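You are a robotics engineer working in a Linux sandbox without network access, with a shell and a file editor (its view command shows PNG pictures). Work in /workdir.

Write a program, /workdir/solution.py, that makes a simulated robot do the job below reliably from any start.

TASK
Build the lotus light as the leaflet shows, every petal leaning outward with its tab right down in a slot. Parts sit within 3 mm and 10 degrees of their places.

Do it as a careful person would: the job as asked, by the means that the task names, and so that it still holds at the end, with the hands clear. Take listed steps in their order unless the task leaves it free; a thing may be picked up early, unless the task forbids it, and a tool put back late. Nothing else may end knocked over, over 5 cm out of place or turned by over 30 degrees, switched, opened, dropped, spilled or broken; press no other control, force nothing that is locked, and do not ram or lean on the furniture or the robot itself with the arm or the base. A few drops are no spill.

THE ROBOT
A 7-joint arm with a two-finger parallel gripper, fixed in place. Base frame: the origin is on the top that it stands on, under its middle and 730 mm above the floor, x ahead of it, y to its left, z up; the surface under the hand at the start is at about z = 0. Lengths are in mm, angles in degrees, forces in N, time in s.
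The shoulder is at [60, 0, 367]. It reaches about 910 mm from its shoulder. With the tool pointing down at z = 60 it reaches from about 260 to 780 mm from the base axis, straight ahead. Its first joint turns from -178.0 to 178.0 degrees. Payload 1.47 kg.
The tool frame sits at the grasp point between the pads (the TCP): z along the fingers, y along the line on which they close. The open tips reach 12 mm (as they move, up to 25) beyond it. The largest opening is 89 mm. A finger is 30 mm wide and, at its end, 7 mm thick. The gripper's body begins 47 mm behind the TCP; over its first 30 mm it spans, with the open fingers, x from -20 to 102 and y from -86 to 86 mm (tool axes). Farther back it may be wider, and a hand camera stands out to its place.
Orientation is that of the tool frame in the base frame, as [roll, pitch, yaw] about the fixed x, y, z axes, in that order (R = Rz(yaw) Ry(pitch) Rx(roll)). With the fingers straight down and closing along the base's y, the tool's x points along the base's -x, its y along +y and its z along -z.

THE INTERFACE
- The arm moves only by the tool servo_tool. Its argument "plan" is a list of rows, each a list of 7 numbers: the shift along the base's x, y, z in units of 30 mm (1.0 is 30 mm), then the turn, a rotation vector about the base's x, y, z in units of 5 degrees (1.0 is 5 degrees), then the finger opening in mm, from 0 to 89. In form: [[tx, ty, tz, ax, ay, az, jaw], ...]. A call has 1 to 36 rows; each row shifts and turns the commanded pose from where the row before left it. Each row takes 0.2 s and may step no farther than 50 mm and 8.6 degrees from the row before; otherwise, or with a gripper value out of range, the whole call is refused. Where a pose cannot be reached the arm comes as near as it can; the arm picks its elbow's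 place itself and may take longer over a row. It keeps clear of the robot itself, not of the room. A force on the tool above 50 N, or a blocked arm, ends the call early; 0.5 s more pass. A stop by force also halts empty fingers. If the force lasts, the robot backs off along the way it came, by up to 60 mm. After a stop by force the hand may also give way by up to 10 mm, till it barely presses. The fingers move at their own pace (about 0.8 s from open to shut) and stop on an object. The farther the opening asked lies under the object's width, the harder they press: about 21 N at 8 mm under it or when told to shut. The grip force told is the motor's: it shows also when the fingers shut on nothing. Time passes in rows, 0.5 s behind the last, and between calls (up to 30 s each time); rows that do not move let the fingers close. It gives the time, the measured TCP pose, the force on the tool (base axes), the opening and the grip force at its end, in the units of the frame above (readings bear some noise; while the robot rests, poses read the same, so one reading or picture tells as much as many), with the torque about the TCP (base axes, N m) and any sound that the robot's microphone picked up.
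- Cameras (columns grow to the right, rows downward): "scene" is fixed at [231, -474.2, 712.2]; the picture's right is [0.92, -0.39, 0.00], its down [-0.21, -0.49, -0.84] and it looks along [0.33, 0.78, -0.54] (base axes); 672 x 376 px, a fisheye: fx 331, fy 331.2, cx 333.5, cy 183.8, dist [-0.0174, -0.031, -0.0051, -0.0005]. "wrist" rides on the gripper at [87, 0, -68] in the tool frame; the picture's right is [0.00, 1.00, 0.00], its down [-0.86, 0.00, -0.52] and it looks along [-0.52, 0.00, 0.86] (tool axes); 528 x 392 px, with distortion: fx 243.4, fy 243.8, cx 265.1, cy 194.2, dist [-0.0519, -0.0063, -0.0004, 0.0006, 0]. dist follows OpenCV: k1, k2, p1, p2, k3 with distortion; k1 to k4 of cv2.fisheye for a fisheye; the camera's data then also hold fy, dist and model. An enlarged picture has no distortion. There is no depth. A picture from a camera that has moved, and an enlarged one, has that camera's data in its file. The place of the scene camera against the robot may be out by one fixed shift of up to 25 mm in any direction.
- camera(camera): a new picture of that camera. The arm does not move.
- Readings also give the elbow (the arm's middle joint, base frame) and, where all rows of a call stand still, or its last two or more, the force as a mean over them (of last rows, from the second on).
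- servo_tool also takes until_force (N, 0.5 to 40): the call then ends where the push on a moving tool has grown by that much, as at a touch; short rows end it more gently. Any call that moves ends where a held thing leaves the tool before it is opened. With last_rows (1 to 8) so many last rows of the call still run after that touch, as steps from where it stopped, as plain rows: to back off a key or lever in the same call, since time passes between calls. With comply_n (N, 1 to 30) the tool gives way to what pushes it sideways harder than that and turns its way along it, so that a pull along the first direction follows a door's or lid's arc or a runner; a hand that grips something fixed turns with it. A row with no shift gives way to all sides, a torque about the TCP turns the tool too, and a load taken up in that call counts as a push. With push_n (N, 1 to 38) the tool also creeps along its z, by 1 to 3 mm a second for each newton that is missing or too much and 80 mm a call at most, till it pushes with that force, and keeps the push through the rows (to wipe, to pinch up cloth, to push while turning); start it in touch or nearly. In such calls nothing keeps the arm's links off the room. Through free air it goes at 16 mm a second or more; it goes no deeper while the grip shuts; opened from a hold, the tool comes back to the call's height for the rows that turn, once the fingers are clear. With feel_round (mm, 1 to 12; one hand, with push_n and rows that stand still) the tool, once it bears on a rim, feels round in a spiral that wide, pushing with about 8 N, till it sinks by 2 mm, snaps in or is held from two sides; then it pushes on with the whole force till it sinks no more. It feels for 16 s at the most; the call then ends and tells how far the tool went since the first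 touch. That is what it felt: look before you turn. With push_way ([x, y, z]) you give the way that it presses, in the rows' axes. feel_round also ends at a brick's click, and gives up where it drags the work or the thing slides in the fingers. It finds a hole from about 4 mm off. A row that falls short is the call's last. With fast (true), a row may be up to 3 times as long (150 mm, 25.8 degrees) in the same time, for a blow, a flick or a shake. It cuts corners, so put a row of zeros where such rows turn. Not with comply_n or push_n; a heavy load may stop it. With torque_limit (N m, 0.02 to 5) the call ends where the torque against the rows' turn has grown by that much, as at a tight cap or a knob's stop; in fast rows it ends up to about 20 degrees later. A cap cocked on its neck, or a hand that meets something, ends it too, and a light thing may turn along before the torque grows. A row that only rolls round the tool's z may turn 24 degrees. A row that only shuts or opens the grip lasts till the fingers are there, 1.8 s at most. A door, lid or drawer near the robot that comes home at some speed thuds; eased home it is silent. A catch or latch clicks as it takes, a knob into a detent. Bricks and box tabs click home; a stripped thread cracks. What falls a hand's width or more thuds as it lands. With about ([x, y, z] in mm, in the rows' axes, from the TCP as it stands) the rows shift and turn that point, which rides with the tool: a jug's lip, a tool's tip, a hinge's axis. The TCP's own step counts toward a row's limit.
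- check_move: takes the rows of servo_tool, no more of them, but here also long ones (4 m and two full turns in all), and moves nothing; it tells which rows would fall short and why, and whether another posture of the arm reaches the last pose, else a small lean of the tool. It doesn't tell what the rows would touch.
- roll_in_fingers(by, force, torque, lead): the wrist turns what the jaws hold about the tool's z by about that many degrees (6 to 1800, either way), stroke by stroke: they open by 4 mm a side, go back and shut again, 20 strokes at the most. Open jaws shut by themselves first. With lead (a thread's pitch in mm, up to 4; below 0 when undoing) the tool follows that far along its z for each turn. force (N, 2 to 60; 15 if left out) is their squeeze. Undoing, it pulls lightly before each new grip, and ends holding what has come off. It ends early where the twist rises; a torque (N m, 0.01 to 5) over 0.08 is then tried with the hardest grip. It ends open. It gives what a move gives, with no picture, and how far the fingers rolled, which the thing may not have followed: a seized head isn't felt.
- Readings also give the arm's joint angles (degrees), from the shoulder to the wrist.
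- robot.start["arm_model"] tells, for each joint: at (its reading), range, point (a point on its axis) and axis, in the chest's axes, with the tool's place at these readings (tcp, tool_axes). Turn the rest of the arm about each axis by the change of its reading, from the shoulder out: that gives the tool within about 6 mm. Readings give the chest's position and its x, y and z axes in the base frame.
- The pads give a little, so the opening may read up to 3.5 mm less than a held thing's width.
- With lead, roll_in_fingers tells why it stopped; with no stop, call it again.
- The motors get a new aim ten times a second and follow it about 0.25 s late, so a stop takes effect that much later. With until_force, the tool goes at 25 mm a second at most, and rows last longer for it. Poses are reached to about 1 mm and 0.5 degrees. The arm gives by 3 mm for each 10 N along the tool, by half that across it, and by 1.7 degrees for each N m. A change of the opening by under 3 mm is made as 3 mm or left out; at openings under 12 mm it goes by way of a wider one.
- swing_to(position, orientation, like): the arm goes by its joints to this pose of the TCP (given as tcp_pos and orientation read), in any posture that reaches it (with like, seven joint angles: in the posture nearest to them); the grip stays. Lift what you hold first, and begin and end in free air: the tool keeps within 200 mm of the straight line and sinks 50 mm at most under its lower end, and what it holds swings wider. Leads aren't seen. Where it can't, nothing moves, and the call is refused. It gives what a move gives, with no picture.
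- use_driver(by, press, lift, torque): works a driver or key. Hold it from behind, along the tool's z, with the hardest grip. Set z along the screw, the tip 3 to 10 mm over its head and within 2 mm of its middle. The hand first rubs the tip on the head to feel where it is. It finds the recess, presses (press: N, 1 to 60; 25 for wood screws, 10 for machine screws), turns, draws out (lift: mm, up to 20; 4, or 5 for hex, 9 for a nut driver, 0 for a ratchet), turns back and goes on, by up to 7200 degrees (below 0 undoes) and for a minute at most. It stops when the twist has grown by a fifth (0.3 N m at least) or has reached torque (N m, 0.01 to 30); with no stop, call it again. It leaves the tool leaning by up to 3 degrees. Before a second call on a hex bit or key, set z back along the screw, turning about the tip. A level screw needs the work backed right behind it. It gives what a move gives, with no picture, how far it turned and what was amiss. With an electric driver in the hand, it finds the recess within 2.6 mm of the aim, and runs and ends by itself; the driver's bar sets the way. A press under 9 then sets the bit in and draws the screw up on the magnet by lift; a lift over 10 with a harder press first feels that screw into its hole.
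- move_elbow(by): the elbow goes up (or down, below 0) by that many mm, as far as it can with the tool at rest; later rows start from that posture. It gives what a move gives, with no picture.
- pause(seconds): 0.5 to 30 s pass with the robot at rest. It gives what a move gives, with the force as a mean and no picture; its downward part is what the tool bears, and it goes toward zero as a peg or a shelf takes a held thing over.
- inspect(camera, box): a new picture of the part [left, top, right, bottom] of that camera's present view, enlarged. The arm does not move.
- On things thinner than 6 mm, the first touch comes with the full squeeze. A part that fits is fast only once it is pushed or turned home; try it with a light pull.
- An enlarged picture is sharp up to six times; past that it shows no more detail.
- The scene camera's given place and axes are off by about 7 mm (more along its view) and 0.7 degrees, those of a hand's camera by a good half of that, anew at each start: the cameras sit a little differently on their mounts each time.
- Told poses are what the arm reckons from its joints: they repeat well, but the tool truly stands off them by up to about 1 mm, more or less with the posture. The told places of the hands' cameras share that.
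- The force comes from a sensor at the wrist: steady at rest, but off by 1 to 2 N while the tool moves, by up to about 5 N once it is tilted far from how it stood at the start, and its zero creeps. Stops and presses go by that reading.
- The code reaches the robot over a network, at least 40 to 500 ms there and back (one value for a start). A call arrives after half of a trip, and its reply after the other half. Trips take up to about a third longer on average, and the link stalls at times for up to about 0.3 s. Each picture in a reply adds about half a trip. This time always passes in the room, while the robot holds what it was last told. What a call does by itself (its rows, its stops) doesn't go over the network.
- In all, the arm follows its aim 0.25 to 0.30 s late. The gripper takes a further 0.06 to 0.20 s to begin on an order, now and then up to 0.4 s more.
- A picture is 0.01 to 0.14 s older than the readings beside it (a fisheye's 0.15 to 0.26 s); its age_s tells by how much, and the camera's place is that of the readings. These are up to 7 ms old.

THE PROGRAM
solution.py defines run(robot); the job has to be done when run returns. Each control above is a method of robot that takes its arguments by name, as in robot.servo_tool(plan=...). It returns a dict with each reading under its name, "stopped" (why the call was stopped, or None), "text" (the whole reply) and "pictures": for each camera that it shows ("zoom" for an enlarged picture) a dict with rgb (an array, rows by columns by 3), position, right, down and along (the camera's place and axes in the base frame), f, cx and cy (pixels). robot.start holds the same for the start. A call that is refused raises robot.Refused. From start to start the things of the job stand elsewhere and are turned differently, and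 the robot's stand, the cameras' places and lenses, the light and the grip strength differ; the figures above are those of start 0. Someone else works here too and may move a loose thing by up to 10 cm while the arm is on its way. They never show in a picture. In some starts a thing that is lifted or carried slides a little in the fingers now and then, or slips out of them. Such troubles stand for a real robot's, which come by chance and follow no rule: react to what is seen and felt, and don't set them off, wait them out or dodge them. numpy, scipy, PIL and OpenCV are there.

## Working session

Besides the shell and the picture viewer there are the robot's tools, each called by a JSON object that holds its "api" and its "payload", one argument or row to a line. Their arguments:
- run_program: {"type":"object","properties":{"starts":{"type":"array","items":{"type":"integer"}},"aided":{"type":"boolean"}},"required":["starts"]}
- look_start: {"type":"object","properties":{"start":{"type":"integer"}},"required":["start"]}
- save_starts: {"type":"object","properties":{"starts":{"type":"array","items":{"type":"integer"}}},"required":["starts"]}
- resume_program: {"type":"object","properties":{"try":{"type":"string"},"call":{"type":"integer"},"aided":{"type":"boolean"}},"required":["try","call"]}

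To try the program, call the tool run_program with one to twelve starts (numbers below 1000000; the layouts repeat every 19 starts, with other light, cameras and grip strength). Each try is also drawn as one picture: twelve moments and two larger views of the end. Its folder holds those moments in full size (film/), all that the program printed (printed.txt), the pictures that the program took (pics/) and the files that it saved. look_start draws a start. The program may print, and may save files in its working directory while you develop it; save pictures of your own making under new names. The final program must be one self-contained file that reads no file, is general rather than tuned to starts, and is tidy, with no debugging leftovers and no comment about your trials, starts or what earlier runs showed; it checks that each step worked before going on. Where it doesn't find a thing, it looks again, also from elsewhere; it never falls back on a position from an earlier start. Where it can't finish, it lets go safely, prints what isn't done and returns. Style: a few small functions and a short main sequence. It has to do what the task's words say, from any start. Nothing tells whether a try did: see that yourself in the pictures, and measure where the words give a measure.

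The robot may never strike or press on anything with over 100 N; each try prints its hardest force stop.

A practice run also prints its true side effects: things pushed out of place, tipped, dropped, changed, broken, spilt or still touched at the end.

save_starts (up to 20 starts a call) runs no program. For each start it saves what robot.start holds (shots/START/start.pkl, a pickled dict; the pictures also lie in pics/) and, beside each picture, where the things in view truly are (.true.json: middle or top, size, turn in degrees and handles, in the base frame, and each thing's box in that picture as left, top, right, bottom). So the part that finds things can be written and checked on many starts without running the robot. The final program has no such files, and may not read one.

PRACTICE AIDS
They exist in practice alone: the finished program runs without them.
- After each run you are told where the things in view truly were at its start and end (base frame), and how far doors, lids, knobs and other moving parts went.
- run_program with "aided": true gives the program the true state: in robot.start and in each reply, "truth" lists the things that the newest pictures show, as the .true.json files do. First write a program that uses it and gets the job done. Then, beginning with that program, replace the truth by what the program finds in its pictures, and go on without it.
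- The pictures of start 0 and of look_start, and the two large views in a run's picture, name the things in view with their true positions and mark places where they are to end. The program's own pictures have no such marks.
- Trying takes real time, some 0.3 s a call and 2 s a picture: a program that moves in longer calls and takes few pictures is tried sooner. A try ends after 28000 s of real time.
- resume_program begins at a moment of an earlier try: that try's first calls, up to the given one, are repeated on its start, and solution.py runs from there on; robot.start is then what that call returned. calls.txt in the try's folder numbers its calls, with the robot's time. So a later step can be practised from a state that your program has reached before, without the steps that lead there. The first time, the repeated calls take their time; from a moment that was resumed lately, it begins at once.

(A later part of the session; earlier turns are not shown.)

```bash
cd /workdir; cat src/d_arm.py src/e_job.py
```

```text
# ---------------------------------------------------------------- the arm and the room

DOWN = turn('y', 180)
HOVER = 190


class Trouble(Exception):
    """A step could not be done."""


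def fingertip(width):
    """How far the fingertips reach beyond the TCP."""
    return np.sqrt(55 ** 2 - (width / 2 - 8.9) ** 2) - 30


def finger_boxes(width):
    tip, y = fingertip(width), width / 2
    one = np.array([[[-15.5, y, tip - 41], [15.5, y + 7, tip]], [[-8, y, tip - 41], [8, y + 13, tip - 9.5]],
                    [[-14, y, tip - 62], [14, y + 24, tip - 28]]])
    other = one * [1, -1, 1]
    return np.r_[one, np.sort(other, axis=1)]


def hand_boxes(width):
    y = width / 2 + 45
    return np.r_[finger_boxes(width), [[[-26, -y, -95], [26, y, -44]], [[-42, -60, -170], [42, 60, -70]],
                                       [[-61, -20, -130], [-28, 20, -80]], [[30, -30, -112], [117, 30, -62]]]]


def hand_points(width):
    """Points on the hand's surface, closest together at the fingertips."""
    counts = [(9, 3, 7), (5, 3, 5), (3, 2, 2)] * 2 + [(3, 5, 3)] * 4
    return np.concatenate([grid(*map(np.linspace, low, high, count))
                           for (low, high), count in zip(hand_boxes(width), counts)])


def solid(T, low, high, is_round=False):
    low, high = np.array(low, float), np.array(high, float)
    return inv(T @ pose((low + high) / 2)), (high - low) / 2, is_round


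def distance(points, solids):
    """Distance of each point from the nearest of some boxes and upright cylinders."""
    nearest = np.full(points.shape[:-1], np.inf)
    for inverse, half, is_round in solids:
        local = np.abs(placed(inverse, points))
        if is_round:
            local[..., 0], local[..., 1] = norm(local[..., :2], axis=-1), 0
        nearest = np.minimum(nearest, (local - half).max(-1))
    return nearest


TABLE = solid(shift(), (-2e3, -2e3, -500), (2e3, 2e3, 0))
MOUNT = [solid(shift(), (-170, -137, 0), (141, 219, 104)), solid(shift(-110, 175), (-50, -50, 0), (50, 50, 2e3), True)]
TRUNK = [solid(shift(60), (-75, -75, 0), (75, 75, 300), True), solid(shift(60), (-110, -110, 280), (110, 110, 450), True)]


def furniture(board, leaflet):
    """The walls, the leaflet, and the board with its racks."""
    racks = [((-75, y - 11, 0), (55, y + 11, 22)) for y in (260, -230)]
    racks += [((-120, y - 11, 0), (100, y + 11, 22)) for y in (370, -330)]
    walls = [((340, -2e3, 0), (900, 2e3, 2e3)), ((-2e3, -900, 0), (2e3, -575, 2e3))]
    return ([solid(board, *box) for box in [((-161, -401, -50), (161, 401, 6))] + racks + walls]
            + [solid(leaflet @ SLOPE, (-5, -216, -260), (335, 216, 5))])


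class Arm:
    """Moves the arm and reckons its postures."""

    def __init__(self, robot):
        self.robot, self.reading, model = robot, robot.start, robot.start['arm_model']
        chest = np.array(robot.start['chest position'])
        self.zero, self.axes = np.array(model['at']), unit(np.array(model['axis']))
        self.points, self.limits = np.array(model['point']) + chest, np.array(model['range']).T
        self.tool = pose(model['tcp'] + chest, Rotation.from_matrix(np.array(model['tool_axes']).T).as_matrix())
        self.aim, self.opening = self.pose, min(89, self.width)

    @property
    def pose(self):
        rotation = Rotation.from_euler('xyz', self.reading['orientation'], degrees=True)
        return pose(self.reading['tcp_pos'], rotation.as_matrix())

    @property
    def width(self):
        return self.reading['width']

    @property
    def joints(self):
        return np.array(self.reading['joint angles'])

    def forward(self, joints):
        """Tool poses, joint places and joint axes for rows of joint angles."""
        turns = Rotation.from_rotvec(((joints - self.zero)[..., None] * self.axes).reshape(-1, 3), degrees=True)
        turns = turns.as_matrix().reshape(-1, 7, 3, 3)
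        links = pose(self.points - (turns @ self.points[..., None])[..., 0], turns)
        for i in range(1, 7):
            links[:, i] = links[:, i - 1] @ links[:, i]
        return (links[:, 6] @ self.tool, placed(links, self.points[:, None])[:, :, 0],
                (links[..., :3, :3] @ self.axes[..., None])[..., 0])

    def inverse(self, target, joints, rounds):
        """Joint angles for the target from each row of guesses, and which of them reach it."""
        low, high = self.limits + [[10], [-10]]
        for _ in range(rounds):
            T, places, axes = self.forward(joints)
            error = np.c_[(target - T)[:, :3, 3] / 300, np.radians(rotation_vector(target @ inv(T)))]
            J = np.concatenate([np.cross(axes, T[:, None, :3, 3] - places) / 300, axes], 2)
            for _ in range(2):
                step = (J @ np.linalg.solve(J.transpose(0, 2, 1) @ J + 1e-3 * np.eye(6), error[..., None]))[..., 0]
                J = J * ~((joints <= low) & (step < 0) | (joints >= high) & (step > 0))[..., None]
            step *= np.minimum(1, 0.5 / (np.abs(step).max(1, keepdims=True) + 1e-9))
            joints = np.clip(joints + np.degrees(step), low, high)
        return joints, norm(error, axis=1) < 2e-3

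    def link_gap(self, joints, solids):
        """Least distance of the arm's links from the solids and of its wrist from its own trunk."""
        T, places, _ = self.forward(joints)
        chain = np.concatenate([places[:, [2, 3, 4, 6]], placed(T, [[0, 0, -170]])], 1)
        spheres = np.concatenate([chain[:, :-1] + t * np.diff(chain, axis=1) for t in (0, 0.33, 0.67)], 1)
        return np.minimum(distance(spheres, solids).min(1) - 65, distance(chain[:, 2:], TRUNK).min(1) - 45)

    def posture(self, path, solids):
        """A good posture for the last pose of a short path, from which all of it can be followed."""
        heading = np.degrees(np.arctan2(path[0][1, 3], path[0][0, 3] - self.points[0, 0]))
        joints = np.array([[heading + swivel, 15 * side, -0.8 * swivel, 130, 0, 50, roll]
                           for swivel, side in ((0, 1), (-50, 1), (50, 1), (-80, -1), (80, -1))
                           for roll in (-160, -70, 0, 70, 160)], float)
        cost = np.zeros(len(joints))
        for index, target in enumerate(path):
            before, (joints, reached) = joints, self.inverse(target, joints, 8 if index else 25)
            reached &= self.link_gap(joints, solids) > 0
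            if index:
                reached &= np.abs(joints - before).max(1) < 35
            cost += (np.abs(joints[:, 4]) + 4 * np.maximum(0, 20 - joints[:, 5])
                     + 3 * np.maximum(0, np.abs(joints[:, 6]) - 155)) / len(path)
            joints, cost = joints[reached], cost[reached]
            if not len(joints):
                return None
        cost += 0.5 * np.abs(joints[:, 2]) + 0.1 * np.abs(joints - self.joints).sum(1)
        return joints[cost.argmin()]

    def move(self, target, opening=None, step=45, **guard):
        """Goes straight to the target; gives the reason if it was stopped."""
        self.opening = self.opening if opening is None else float(np.clip(opening, 0, 89))
        way, swivel = (target - self.aim)[:3, 3], rotation_vector(target @ inv(self.aim))
        count = int(np.clip(np.ceil(max(norm(way) / step, norm(swivel) / 8)), 1, 36))
        row = [*(way / count / 30).tolist(), *(swivel / count / 5).tolist(), self.opening]
        self.reading = self.robot.servo_tool(plan=[row] * count, **guard)
        self.aim = self.pose if self.reading['stopped'] else target.copy()
        self.aim[:3, 3] += 0.4 * (self.pose - self.aim)[:3, 3]
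        return self.reading['stopped']

    def grip(self, opening):
        self.move(self.aim, opening)

    def swing(self, joints):
        """Goes by the joints to a posture; tells whether it got there."""
        target = self.forward(joints[None])[0][0]
        angles = Rotation.from_matrix(target[:3, :3]).as_euler('xyz', degrees=True)
        try:
            self.reading = self.robot.swing_to(position=target[:3, 3].tolist(), orientation=angles.tolist(),
                                               like=joints.tolist())
        except self.robot.Refused:
            return False
        self.aim = self.pose if self.reading['stopped'] else target
        return not self.reading['stopped']

    def travel(self, goal, solids, load):
        """Swings to a posture, by way of a drawn-in one where the direct way is not free."""
        def drawn_in(joints):
            wrist = self.forward(joints[None])[1][0, 4] - self.points[0]
            return np.array([np.degrees(np.arctan2(wrist[1], wrist[0])), -15, 0, 135, 0, 60, joints[6]])

        def gap(route):
            stops = [self.joints] + route
            joints = np.concatenate([np.linspace(a, b, 25) for a, b in zip(stops, stops[1:])])
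            tool = placed(self.forward(joints)[0], np.r_[hand_points(self.width)[::3], load])
            return min(self.link_gap(joints, solids).min(), distance(tool, solids + TRUNK).min(), 5)

        first, last = drawn_in(self.joints), drawn_in(goal)
        routes = [[goal], [(first + last) / 2, goal], [first, last, goal]]
        if not any(all(map(self.swing, route)) for route in sorted(routes, key=gap, reverse=True)):
            raise Trouble('the arm found no way to its next place')


def raised(T, height):
    return shift(z=height) @ T


def hovering(T):
    return raised(T, max(HOVER - T[2, 3], 0))


# ---------------------------------------------------------------- looking

class Bench:
    """What is known of the workplace, and the looks that keep it up to date."""

    def __init__(self, robot):
        self.arm = Arm(robot)
        self.eye = Eye(robot.start['pictures']['wrist'], robot.start['tcp_pos'])
        self.fixed, self.loose, self.seated = [TABLE] + MOUNT, [], []
        self.board = self.base = self.held = None

    def solids(self):
        if self.base is None:
            return self.fixed
        return self.fixed + [solid(self.base, (-65, -65, -20), (65, 65, 0), True),
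                             solid(self.base, (-85, -85, -20), (85, 85, -14), True)]

    def things(self, but=None):
        """Each known part with its pose."""
        return ([thing for thing in self.loose if thing is not but]
                + [(part, self.base @ seat) for part, seat in self.seated])

    def gap(self, hand, width, but=None):
        """Least room round the hand on its way straight down to this pose."""
        path = np.array([raised(hand, height) for height in (0, 12, 30, 60)])
        gap = distance(placed(path, hand_points(width)), self.solids() + TRUNK).min()
        near = [placed(T, part.cloud) for part, T in self.things(but) if norm((T - hand)[:2, 3]) < 220]
        if near and gap > 0:
            boxes = [solid(shift(), low, high) for low, high in hand_boxes(width)]
            gap = min(gap, distance(placed(inv(path[:3]), np.concatenate(near)), boxes).min())
        return gap

    def posture(self, hand):
        """A posture above this pose from which the hand can go straight down to it."""
        top = hovering(hand)
        return self.arm.posture([hand, pose((hand + top)[:3, 3] / 2, hand[:3, :3]), top], self.solids())

    def travel(self, joints):
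        """Rises clear of the parts, then swings to a posture."""
        if self.arm.pose[2, 3] < HOVER - 5:
            self.arm.move(hovering(self.arm.aim))
        load = placed(self.held[1], self.held[0].cloud[::20]) if self.held else np.zeros((0, 3))
        self.arm.travel(joints, self.solids() + [solid(shift(), (-2e3, -2e3, 0), (2e3, 2e3, 95))], load)

    def photo(self, point, radius):
        """An enlarged picture of what lies within a radius of a point."""
        eye, hand = self.eye, self.arm.pose
        local = placed(inv(hand @ self.camera_in_hand), point)[0]
        half = eye.size / 2 * np.clip(2 * eye.f * radius / norm(local) / eye.size[1], 1 / 6, 1)
        middle = np.clip(local[:2] / local[2] * eye.f + eye.middle, half, eye.size - half)
        reply = self.arm.robot.inspect(camera='wrist', box=np.r_[middle - half, middle + half].tolist())
        return View(reply['pictures']['zoom'], hand, self.arm.width, eye)

    @cached_property
    def camera_in_hand(self):
        start = self.arm.robot.start
        rotation = Rotation.from_euler('xyz', start['orientation'], degrees=True).as_matrix()
        picture = start['pictures']['wrist']
        return inv(pose(start['tcp_pos'], rotation)) @ pose(picture['position'], camera_axes(picture))

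    def look(self, point, radius, away, headings, count, leans=(15, 0, 30, -15)):
        """Pictures of a point from the first few headings that the arm can take."""
        views, taken = [], []
        ray = self.camera_in_hand[:3, 3] + away * np.array([-0.26, 0, 0.966])
        for heading, lean in product(headings, leans):
            if len(views) == count or any(abs((heading - other + 180) % 360 - 180) < 40 for other in taken):
                continue
            hand = pose(point) @ turn('z', heading) @ turn('y', -lean) @ DOWN @ pose(-ray)
            joints = self.gap(hand, 60) > 10 and self.arm.posture([hand], self.solids())
            if np.ndim(joints):
                self.travel(joints)
                views.append(self.photo(point, radius))
                taken.append(heading)
        return views

    def find_workplace(self):
        """Finds the base, the board and the leaflet, and learns the camera's errors."""
        self.arm.grip(20)
        views = []
        for headings in ((-55, 0, 55), (-85, -28, 28, 85)):
            for heading in headings:
                self.travel(np.array([heading, -29, 0, 127, 0, 72, 0], float))
                views.append(self.photo(placed(self.arm.pose @ self.camera_in_hand, [0, 0, 400])[0], 400))
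            self.eye.grey = board_hue(views)
            self.base = find_base(views)
            if self.base is not None:
                break
        else:
            raise Trouble('the lotus base was not found')
        self.map_room(views)
        self.calibrate()
        self.map_room(views)

    def map_room(self, views):
        x, y = self.base[:2, 3]
        seeds = [shift(x, y) @ turn('z', yaw) @ shift(35) for yaw in range(-90, 90, 6)]
        board = search(BOARD, seeds, views, (25, 25, 0, 0, 0, 3), rounds=14)[0]
        self.board = board @ turn('z', 180 * (board[:2, 0] @ board[:2, 3] < 0))
        seeds = [self.board @ shift(175, y) for y in range(-150, 151, 25)]
        leaflet = search(LEAFLET, seeds, views, (10, 12, 0, 0, 0, 1.5))[0]
        self.fixed = [TABLE] + MOUNT + furniture(self.board, leaflet)
        self.leaflet = leaflet

    def calibrate(self):
        """Finds the camera's true mount and the base's pose from looks round the base."""
        centre = self.base[:3, 3]
        headings = np.degrees(np.arctan2(centre[1], centre[0])) + np.array([-140, -65, 65, 140, 180, 100, -100, 20, -20])
        views = self.look(centre, 80, 250, headings, 4, leans=(12, 0, -12))
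        views += self.look(centre, 80, 250, headings[::-1], 2, leans=(-14, 28))
        fits = []
        for view in views:
            seeds = fits[:1] and [fits[0][1]] or [self.base @ turn('z', yaw) for yaw in range(0, 72, 6)]
            T = search(BASE, seeds, [view], (4, 4, 2, 0, 0, 2))[0]
            T, quality = refine(BASE, T, [view], (5, 5, 5, 1, 1, 3))
            if quality > 0.5:
                fits.append((view, T))
        if len(fits) < 3:
            raise Trouble('the slots of the base could not be made out')
        marks, mount, base = BASE.edges[0][::7], self.eye.mount, fits[0][1]
        base = shift(*base[:2, 3], 26) @ turn('z', rotation_vector(base)[2])
        pixels = [view.project(placed(T, marks)) for view, T in fits]

        def misfit(x):
            self.eye.mount, self.base = mount @ twist(x[:6]), base @ shift(*x[6:9]) @ turn('z', x[9])
            errors = [view.project(placed(self.base, marks)) - seen for (view, _), seen in zip(fits, pixels)]
            return np.r_[np.ravel(errors) / 2, x[:6] / [5, 5, 5, 1, 1, 1], x[8] / 0.7]
        self.cal = misfit(least_squares(misfit, np.zeros(10), diff_step=None, x_scale=[1, 1, 1, .2, .2, .2, 1, 1, 1, 1]).x)

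    def survey(self, spot, parts):
        """Looks at the table round a spot and notes the parts of these kinds that lie loose there."""
        facing = rotation_vector(self.board)[2] - 90
        views = self.look(spot, 185, 400, facing + np.array([-55, 0, 55, -95, 95, -135, 135, 180]), 3)
        if len(views) < 2:
            return
        for part in parts:
            self.loose = [(kind, T) for kind, T in self.loose if kind is not part or norm(T[:2, 3] - spot[:2]) > 200]
            cloud = spot * [1, 1, 0] + grid(range(-230, 231, 7), range(-230, 231, 7), (9, 24, 39, 54))
            cloud = cloud[(distance(cloud, self.solids()) > 0) & (placed(inv(self.board), cloud)[:, 1] < 590)]
            self.loose += [(part, T) for T in detect(part, views, cloud, self.things())]
        self.views = views


def board_hue(views):
    """The hue of the dark board, which is the darkest of the table round the robot."""
    table = grid(range(150, 650, 10), range(-600, 600, 10), [6])
    table = table[(norm(table, axis=1) < 650) & (distance(table, MOUNT) > 70)]
    samples = np.concatenate([sample(np.dstack([view.chroma, view.contrast[..., 0], view.clear]), view.project(table))
                              for view in views])
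    samples = samples[samples[:, 3] > 0.99]
    return np.median(samples[samples[:, 2] < np.percentile(samples[:, 2], 25), :2], axis=0)


def find_base(views):
    places = pose(grid(range(100, 750, 15), range(-650, 650, 15), [26]))
    T = search(BASE, places[np.argsort(-match(BASE, places, views))[:5]], views, (8, 8, 0, 0, 0, 20))[0]
    return T if max(match(BASE, T, [view]) for view in views) > 0.5 else None


def detect(part, views, cloud, known):
    """Poses of the parts of one kind that stand out among these candidate points."""
    heat = np.array([sample(cv2.blur(view.colours[part.colour], (9, 9)), view.project(cloud), 0.5) for view in views])
    heat, found = heat.mean(0) + heat.min(0), []

    def explain(shape, T):
        corners = placed(T, shape.cloud)
        heat[norm(cloud - placed(T, shape.centre), axis=1) < 28] = 0
        for view in views:
            outline = cv2.convexHull(np.int32(view.project(corners).clip(-9999, 9999)))
            cv2.fillConvexPoly(view.colours[part.colour], outline, 0.5)

    for shape, T in known:
        explain(shape, T)
    for _ in range(14):
        if heat.max() < 1.2:
            break
        peak = cloud[heat.argmax()]
        heat[norm(cloud - peak, axis=1) < 20] = 0
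        if np.mean([sample(view.colours[part.colour], view.project([peak]), 0.5) for view in views]) < 0.6:
            continue
        seeds = [pose(peak) @ attitude @ pose(-part.centre) for attitude in part.attitudes]
        others = known + [(part, T) for T in found]
        fits = [refine(part, T, views, (5, 5, 5, 10, 10, 10), others)
                for T in search(part, seeds, views, (7, 7, 7, 10, 10, 10), keep=3, rounds=10)]
        T, quality = max(fits, key=lambda fit: fit[1] - (placed(fit[0], part.cloud)[:, 2].min() < -5))
        DEBUG('detect', part.name, peak, T, [q for _, q in fits], match(part, T, views))
        if quality > 0.5 and match(part, T, views) > 0.25:
            found.append(T)
            explain(part, T)
    return found
```

```bash
cd /workdir; cat dev/z_dev.py dev/z_log.py dev/z_run1.py dev/vis.py dev/t3.py; cat dev/lying.txt | head -80; cat tools_truth.py
```

```text
import pickle, time
np.set_printoptions(precision=2, suppress=True, linewidth=200)
def show(a):
    if isinstance(a,np.ndarray) and a.shape==(4,4): return f'{a[:3,3].round(2)}<{Rotation.from_matrix(a[:3,:3]).as_euler("ZYX",degrees=True).round(1)}'
    if isinstance(a,(float,np.floating)): return f'{a:.2f}'
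    if isinstance(a,list): return '['+' '.join(map(show,a))+']'
    return str(a)
def DEBUG(*a): print(*map(show,a))
_photo=Bench.photo; _n=[0]
def photo(self,point,radius):
    v=_photo(self,point,radius); _n[0]+=1
    pickle.dump(dict(rgb=np.uint8(v.rgb),hand=v.hand,width=v.width,told=v.told,f=v.f,middle=v.middle,mount=self.eye.mount,grey=self.eye.grey,base=self.base,board=self.board,point=point,held=self.held and (self.held[0].name,self.held[1]),things=[(p.name,T) for p,T in self.things()],t=self.arm.reading['t']),open(f'v{_n[0]:03d}.pkl','wb')); DEBUG('photo',_n[0],self.arm.reading['t'],v.hand)
    return v
Bench.photo=photo
_swing=Arm.swing
def swing(self,q):
    ok=_swing(self,q); e=np.abs(self.joints-q).max()
    if not ok or e>12: DEBUG('SWING',ok,q,self.joints,self.reading['stopped'])
    return ok
Arm.swing=swing
_move=Arm.move
def move(self,T,*a,**k):
    s=_move(self,T,*a,**k); e=norm((self.pose-T)[:3,3])
    if s or e>2: DEBUG('  move',self.reading['t'],'short by',(self.pose-T)[:3,3],(s or '')[:90],[l for l in self.reading['text'].split('\n') if 'reach' in l or 'short' in l])
    return s
Arm.move=move
def run(robot):
    b=Bench(robot); t=time.process_time(); b.find_workplace(); DEBUG('base',b.base,'board',b.board,'leaflet',inv(b.board)@b.leaflet,'mount',b.eye.mount,'grey',b.eye.grey,'rms',np.sqrt(np.mean(b.cal[:-7]**2))*2,b.cal[-7:],time.process_time()-t)
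    for spot,parts in (((60,-60,20),[LIGHT]),((-5,310,25),[PINK]),((-5,-280,25),[WHITE])):
        b.survey(placed(b.board,spot)[0],parts)
    for p,T in b.loose: DEBUG(p.name,inv(b.board)@T)
    pickle.dump(dict(base=b.base,board=b.board,leaflet=b.leaflet,loose=[(p.name,T) for p,T in b.loose],start={k:v for k,v in robot.start.items()}),open('state.pkl','wb')); print(time.process_time()-t)
import sys,glob,pickle,time; sys.path.insert(0,'/workdir/dev')
from lotus import *
np.set_printoptions(precision=2,suppress=True,linewidth=180)
def load(fs,eye=None):
    ps=[pickle.load(open(f,'rb')) for f in fs]; eye=eye or Eye(ps[0],ps[0]['tcp']); return [View(p,p['tcp'],eye) for p in ps],ps
def draw(v,items,img=None,sq=1):
    im=np.uint8(v.rgb[...,::-1]).copy() if img is None else img
    for shape,T in items:
        T=T@np.diag([1,sq,1,1]); P,S,C=shape.outline(placed(inv(T),v.pose[:3,3])[0])
        for u in v.project(placed(T,P)):
            if np.abs(u).max()<3000: cv2.circle(im,tuple(int(k) for k in u*16),12,(0,255,255),-1,cv2.LINE_AA,shift=4)
    return im
def sheet(tiles,n,out='/tmp/m1.png',k=1):
    h=max(t.shape[0] for t in tiles); w=max(t.shape[1] for t in tiles); tiles=[np.pad(t,((0,h-t.shape[0]),(0,w-t.shape[1]),(0,0))) for t in tiles]
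    while len(tiles)%n: tiles.append(tiles[0]*0)
    m=np.vstack([np.hstack(tiles[i:i+n]) for i in range(0,len(tiles),n)]); cv2.imwrite(out,cv2.resize(m,None,fx=k,fy=k,interpolation=cv2.INTER_AREA))
def grey(views):
    c=np.concatenate([v.chroma[(v.contrast[...,0]>35)&(v.contrast[...,0]<85)] for v in views]); H,a,b=np.histogram2d(c[:,0],c[:,1],bins=40,range=[[-.02,.18],[-.05,.3]]); i,j=np.unravel_index(H.argmax(),H.shape); return np.array([a[i]+.0025,b[j]+.004])
def cmap(v):
    c=v.colours; return np.uint8(np.clip(c['pink'][...,None]*[200,0,255]+c['white'][...,None]*[255,255,255]+c['collar'][...,None]*[0,220,255]+c['green'][...,None]*[0,160,0]+c['board'][...,None]*[90,30,30],0,255))
def ang(T): return Rotation.from_matrix(T[:3,:3]).as_euler('ZYX',degrees=True)
NAMES={p.name:p for p in (PINK,WHITE,LIGHT)}
class E: pass
def loadv(f,eye=None):
    d=pickle.load(open(f,'rb')); v=View.__new__(View); v.rgb=d['rgb'].astype(np.float32); v.hand=d['hand']; v.width=d['width']; v.told=d['told']; v.f=d['f']; v.middle=d['middle']; v.size=np.array(v.rgb.shape[1::-1])
    if eye is None: eye=E(); eye.mount=d['mount']; eye.grey=d['grey']
    v.eye=eye; v.d=d; return v
def run_views(run):
    fs=sorted(glob.glob(f'/workdir/runs/{run}*/v*.pkl')); e=loadv(fs[-1]).eye; return [loadv(f,e) for f in fs]
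def dots(v,P,im,c=(0,255,255)):
    for u in v.project(P):
        if np.abs(u).max()<3000: cv2.circle(im,tuple(int(k) for k in u*16),16,c,-1,cv2.LINE_AA,shift=4)
    return im
def bgr(v): return np.uint8(v.rgb[...,::-1]).copy()
def label(im,t): cv2.putText(im,str(t),(4,18),0,.6,(0,255,255),2); return im
from vis import *
run=sys.argv[1]; vs=run_views(run); st=pickle.load(open(glob.glob(f'runs/{run}*/state.pkl')[0],'rb')); tiles=[]
for i,v in enumerate(vs):
    im=draw(v,[(NAMES[n],T) for n,T in st['loose']]+[(BASE,st['base'])]) if i>2 else bgr(v)
    dots(v,placed(st['board'],border(160,400,6)),im,(0,0,255)); dots(v,placed(st['leaflet'],LEAFLET.probes[0][1]),im,(255,0,0)); im[v.clear==0]//=2; tiles.append(label(im,i+1))
    if i<3: tiles.append(cmap(v))
sheet(tiles,5,k=.65)
LY= {(90, -21): [('w', [505.0, -340.0, 6.0], 44.0, 79)], (74, -43): [('p', [204.0, 212.0, 22.0], -170.0, 37), ('w', [545.0, -378.0, 4.0], -108.0, 73), ('w', [819.0, -144.0, 9.0], 35.0, 74)], (92, 13): [('p', [323.0, 292.0, 21.0], 52.0, 36), ('w', [504.0, -332.0, 6.0], 57.0, 79)], (93, -2): [('p', [229.0, 190.0, 10.0], -156.0, 52), ('p', [304.0, 318.0, 13.0], 94.0, 55)], (92, -12): [('p', [109.0, 508.0, 10.0], 20.0, 52), ('p', [54.0, 317.0, 16.0], 71.0, 52), ('w', [371.0, -132.0, 9.0], 178.0, 74), ('w', [342.0, -51.0, 10.0], -137.0, 73)], (89, -26): [('p', [326.0, -19.0, 17.0], 62.0, 48), ('w', [475.0, -659.0, 8.0], 155.0, 67)], (78, 36): [('p', [180.0, 312.0, 10.0], 147.0, 52)], (45, -65): [('p', [172.0, 356.0, 14.0], 23.0, 39), ('w', [469.0, -325.0, 10.0], 14.0, 73)], (97, 41): [('p', [157.0, 519.0, 7.0], 80.0, 57), ('p', [276.0, 402.0, 22.0], 30.0, 34)], (58, -51): [], (38, -82): [('p', [209.0, 21.0, 22.0], 122.0, 34)], (40, -71): [('p', [483.0, 210.0, 8.0], 77.0, 58), ('w', [459.0, -443.0, 10.0],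 88.0, 73)], (55, 80): [('p', [44.0, 422.0, 22.0], 117.0, 33), ('p', [139.0, 477.0, 12.0], -131.0, 52), ('w', [691.0, 56.0, 4.0], 31.0, 73)], (95, -47): [('p', [446.0, 196.0, 18.0], 135.0, 52)], (98, -43): [('p', [467.0, 205.0, 10.0], 111.0, 52)], (44, -82): [], (86, -60): [('p', [321.0, 326.0, 18.0], 85.0, 40), ('w', [140.0, -318.0, 6.0], 168.0, 79)], (54, -83): [('p', [310.0, 241.0, 21.0], 60.0, 36), ('p', [450.0, 283.0, 14.0], -155.0, 45)], (97, -46): [('p', [141.0, 468.0, 4.0], -110.0, 52), ('p', [315.0, 459.0, 10.0], -4.0, 52), ('w', [504.0, -162.0, 6.0], 18.0, 79)]}
import json,pickle
for s in range(19):
    d=pickle.load(open(f'shots/{s}/start.pkl','rb'))
    th={}
    for c in ('scene','wrist'):
        for t in json.load(open(f'shots/{s}/pics/000_{c}.true.json'))['things']:
            th[(t['name'],tuple(t['centre']))]=t
    print('==',s,d['tcp_pos'],d['orientation'],d['pictures']['scene']['position'],d['pictures']['scene']['along'], d['pictures']['wrist']['rgb'].shape, d['pictures']['wrist']['f'])
    for k in sorted(th):
        t=th[k]; print('   ',t['name'],t['centre'],t['size'],t['yaw'],t['tilt'],t['foot_top_z'], {a:b for a,b in t.items() if a not in('name','centre','size','yaw','tilt','foot_top_z','box')})
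```

View /workdir/start0/pics/000_scene.png

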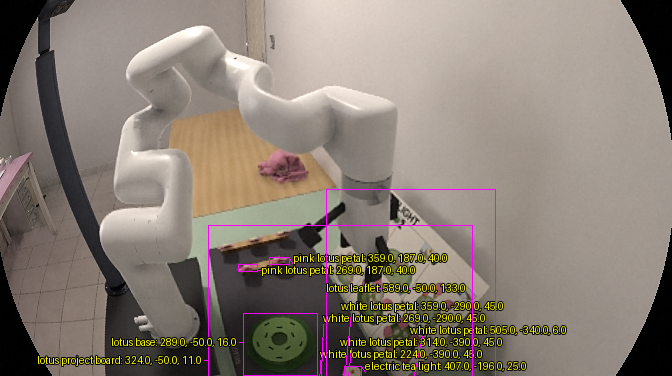

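```bash
cd /workdir; python dev/t3.py 013; ls runs/013_start4 runs/007_start9 runs/010_start9 runs/012_start9; cat runs/013_start4/printed.txt | head -80
```

```text
runs/007_start9:
b0.pkl
b0.png
b1.pkl
b1.png
b2.pkl
b2.png
b3.pkl
b3.png
b4.pkl
b4.png
b5.pkl
b5.png
b6.pkl
b6.png
b7.pkl
b7.png
calls.txt
film
film.png
p0.pkl
p0.png
p1.pkl
p1.png
p10.pkl
p10.png
p2.pkl
p2.png
p3.pkl
p3.png
p4.pkl
p4.png
p5.pkl
p5.png
p6.pkl
p6.png
p7.pkl
p7.png
p8.pkl
p8.png
p9.pkl
p9.png
pics
printed.txt
solution.py
t0.pkl
t0.png
t1.pkl
t1.png
t2.pkl
t2.png
t3.pkl
t3.png
w0.pkl
w0.png
w1.pkl
w1.png
w2.pkl
w2.png
w3.pkl
w3.png
w4.pkl
w4.png
w5.pkl
w5.png
w6.pkl
w6.png
w7.pkl
w7.png
w8.pkl
w8.png
w9.pkl
w9.png

runs/010_start9:
calls.txt
film
film.png
g0.pkl
g0.png
g1.pkl
g1.png
g2.pkl
g2.png
g3.pkl
g3.png
g4.pkl
g4.png
g5.pkl
g5.png
g6.pkl
g6.png
g7.pkl
g7.png
g8.pkl
g8.png
g9.pkl
g9.png
h0.pkl
h0.png
h1.pkl
h1.png
h2.pkl
h2.png
h3.pkl
h3.png
h4.pkl
h4.png
h5.pkl
h5.png
h6.pkl
h6.png
h7.pkl
h7.png
h8.pkl
h8.png
h9.pkl
h9.png
pics
printed.txt
solution.py

runs/012_start9:
calls.txt
film
film.png
g0.pkl
g0.png
g1.pkl
g1.png
g2.pkl
g2.png
g3.pkl
g3.png
g4.pkl
g4.png
g5.pkl
g5.png
g6.pkl
g6.png
g7.pkl
g7.png
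g8.pkl
g8.png
pics
printed.txt
solution.py

runs/013_start4:
calls.txt
film
film.png
pics
printed.txt
solution.py
state.pkl
v001.pkl
v002.pkl
v003.pkl
v004.pkl
v005.pkl
v006.pkl
v007.pkl
v008.pkl
v009.pkl
v010.pkl
v011.pkl
v012.pkl
v013.pkl
v014.pkl
v015.pkl
v016.pkl
v017.pkl
v018.pkl
photo 1 5.20 [ 273.6 -305.   447.8]<[ -54.9   -9.8 -179.8]
photo 2 10.00 [431.7   0.1 447.7]<[   0.   -10.2 -180. ]
photo 3 12.80 [272.7 303.6 447.7]<[ 54.9  -9.7 179.9]
photo 4 16.20 [251.5 176.4 201.2]<[  73.1   11.9 -179.9]
photo 5 18.90 [234.8 170.3 200.7]<[148.4  12.  179.9]
photo 6 26.10 [248.5 148.6 200.1]<[ -81.5   12.1 -179.9]
photo 7 30.10 [261.9 160.5 201.1]<[  -6.8   12.  -179.9]
photo 8 35.60 [308.9 177.  189.4]<[-166.9  -13.9  179.9]
photo 9 43.60 [285.1 213.2 189.3]<[-126.4  -14.1  180. ]
base [239.77 169.72  25.83]<[-26.4   0.    0. ] board [258.82 196.27   0.  ]<[45.7  0.   0. ] leaflet [174.79 -74.18   0.  ]<[-0.5  0.   0. ] mount [ -2.83 -39.24 -98.76]<[-0.5  0.1 -0.2] grey [0.04 0.04] rms 0.43 [-0.51  0.09  0.87 -0.24  0.1  -0.45 -0.24] 1.21
SWING True [ 46.08   1.     2.79 114.95  -8.11  77.   -29.15] [ 25.8   1.2  23.2 114.8  -8.6  77.2 -28.7] None
photo 10 49.40 [360.1 294.9 323.5]<[ 80.6  15.1 180. ]
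photo 11 52.10 [273.7 267.  323. ]<[135.9  15.1 180. ]
photo 12 55.00 [246.4 179.9 323.3]<[-168.9   15.1 -179.8]
detect tea light [365.66 205.35  24.  ] [378.26 205.21   5.52]<[ 0.8 -1.3 -1.1] [0.56 0.24 0.17] 0.86
detect tea light [456.66  58.35  54.  ] [470.24  42.82  49.44]<[  34.3   64.5 -104.9] [0.28 0.15 0.26] 0.28
detect tea light [463.66  44.35  39.  ] [470.32  42.73  49.35]<[-120.2   68.9  103.3] [0.27 0.15 0.27] 0.28
detect tea light [463.66 282.35  54.  ] [453.63 267.15  53.65]<[89.5 75.1 37.2] [0.29 0.25 0.23] 0.12
detect tea light [554.66  23.35  54.  ] [562.89  16.69  18.7 ]<[15.2 -2.2  5.4] [0.19 0.19 0.18] 0.27
detect tea light [568.66   9.35  39.  ] [563.1   16.42  18.4 ]<[-27.    1.9   5.3] [0.19 0.19 0.19] 0.27
detect tea light [337.66 -32.65  24.  ] [345.82 -24.5   15.51]<[-47.9  60.1  48.4] [0.15 0.21 0.14] -0.00
detect tea light [477.66  37.35  24.  ] [470.47  42.82  49.16]<[-76.3  83.7 145.2] [0.27 0.15 0.23] 0.28
detect tea light [358.66 373.35  54.  ] [376.15 387.8   71.83]<[ 146.1   69.3 -131. ] [0.31 0.22 0.23] 0.04
detect tea light [491.66 -32.65  54.  ] [509.83 -58.13  50.53]<[  27.5   65.8 -115.1] [0.27 0.20 0.15] 0.15
photo 13 60.90 [ 49.6 506.8 328.5]<[ 80.8  14.9 180. ]
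photo 14 63.30 [-37.  478.  328.9]<[ 135.9   15.1 -180. ]
photo 15 66.30 [ 17.1 406.7 343.6]<[-169.3   -0.2 -179.9]
detect pink petal [-63.67 347.06   9.  ] [-68.34 384.39  22.37]<[-43.6   2.4   0.8] [0.73 0.58 0.74] 0.95
detect pink petal [ -7.67 424.06  39.  ] [ -5.41 448.47  22.52]<[-43.8   2.1   0.1] [0.74 0.74 0.63] 0.97
detect pink petal [ 48.33 312.06  24.  ] [ 34.29 297.78  18.92]<[71.1 38.5 37.7] [0.83 0.83 0.83] 0.75
detect pink petal [ 90.33 522.06  39.  ] [ 79.98 500.03  16.2 ]<[21.1 51.8  0.8] [0.78 0.78 0.78] 0.99
detect pink petal [104.33 382.06  39.  ] [105.58 403.16  21.2 ]<[-43.9   0.4   0.7] [0.76 0.76 0.67] 0.98
photo 16 70.70 [473.   94.3 328.7]<[ 80.7  15.1 180. ]
photo 17 73.40 [385.   66.7 328.9]<[ 135.8   15.  -180. ]
photo 18 80.20 [358.9 -20.4 328.4]<[-169.5   15.   179.9]
detect white petal [323.84 -64.75   9.  ] [361.28 -34.63  10.6 ]<[-134.    72.8    2.8] [0.64 0.63 0.74] 0.91
detect white petal [ 351.84 -127.75    9.  ] [ 398.14 -132.92   11.15]<[175.8  73.9  -2.7] [0.80 0.80 0.61] 0.98
detect white petal [449.84  40.25  54.  ] [453.77  55.69  22.08]<[-44.9   0.6   0.5] [0.69 0.69 0.69] 0.94
detect white petal [491.84 -57.75  54.  ] [493.13 -46.38  22.07]<[-44.1   1.3   0.3] [0.75 0.74 0.75] 0.97
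detect white petal [554.84   5.25  54.  ] [555.91  18.4   22.31]<[-43.8   2.2   0.4] [0.72 0.72 0.72] 0.96
detect white petal [575.84 131.25  39.  ] [550.91 150.48   9.35]<[13.5 31.7 30.5] [0.31 0.28 0.27] 0.37
detect white petal [ 680.84 -190.75   39.  ] [ 696.12 -237.68   31.1 ]<[167.6 -62.5 112.5] [0.19 0.23 0.18] 0.17
detect white petal [ 673.84 -176.75   54.  ] [ 684.83 -239.87   38.3 ]<[ 38.1  39.  -64.6] [0.22 0.21 0.20] 0.15
detect white petal [589.84 124.25  24.  ] [566.32 148.51  -4.7 ]<[12.  10.5 20.9] [0.32 0.30 0.31] 0.35
tea light [ 89.77 -79.29   5.52]<[-45.   -1.3  -1.1]
pink petal [-93.63 365.59  22.37]<[-89.4   2.4   0.8]
pink petal [ -3.81 365.25  22.52]<[-89.6   2.1   0.1]
pink petal [-84.02 231.64  18.92]<[25.3 38.5 37.7]
pink petal [ 92.71 340.08  16.2 ]<[-24.7  51.8   0.8]
pink petal [ 41.2  254.14  21.2 ]<[-89.7   0.4   0.7]
white petal [ -93.83 -234.53   10.6 ]<[-179.7   72.8    2.8]
white petal [-138.5  -329.54   11.15]<[130.1  73.9  -2.7]
white petal [  35.4  -237.73   22.08]<[-90.6   0.6   0.5]
white petal [ -10.22 -337.16   22.07]<[-89.8   1.3   0.3]
white petal [  79.98 -336.9    22.31]<[-89.6   2.2   0.4]
6.169220718
```

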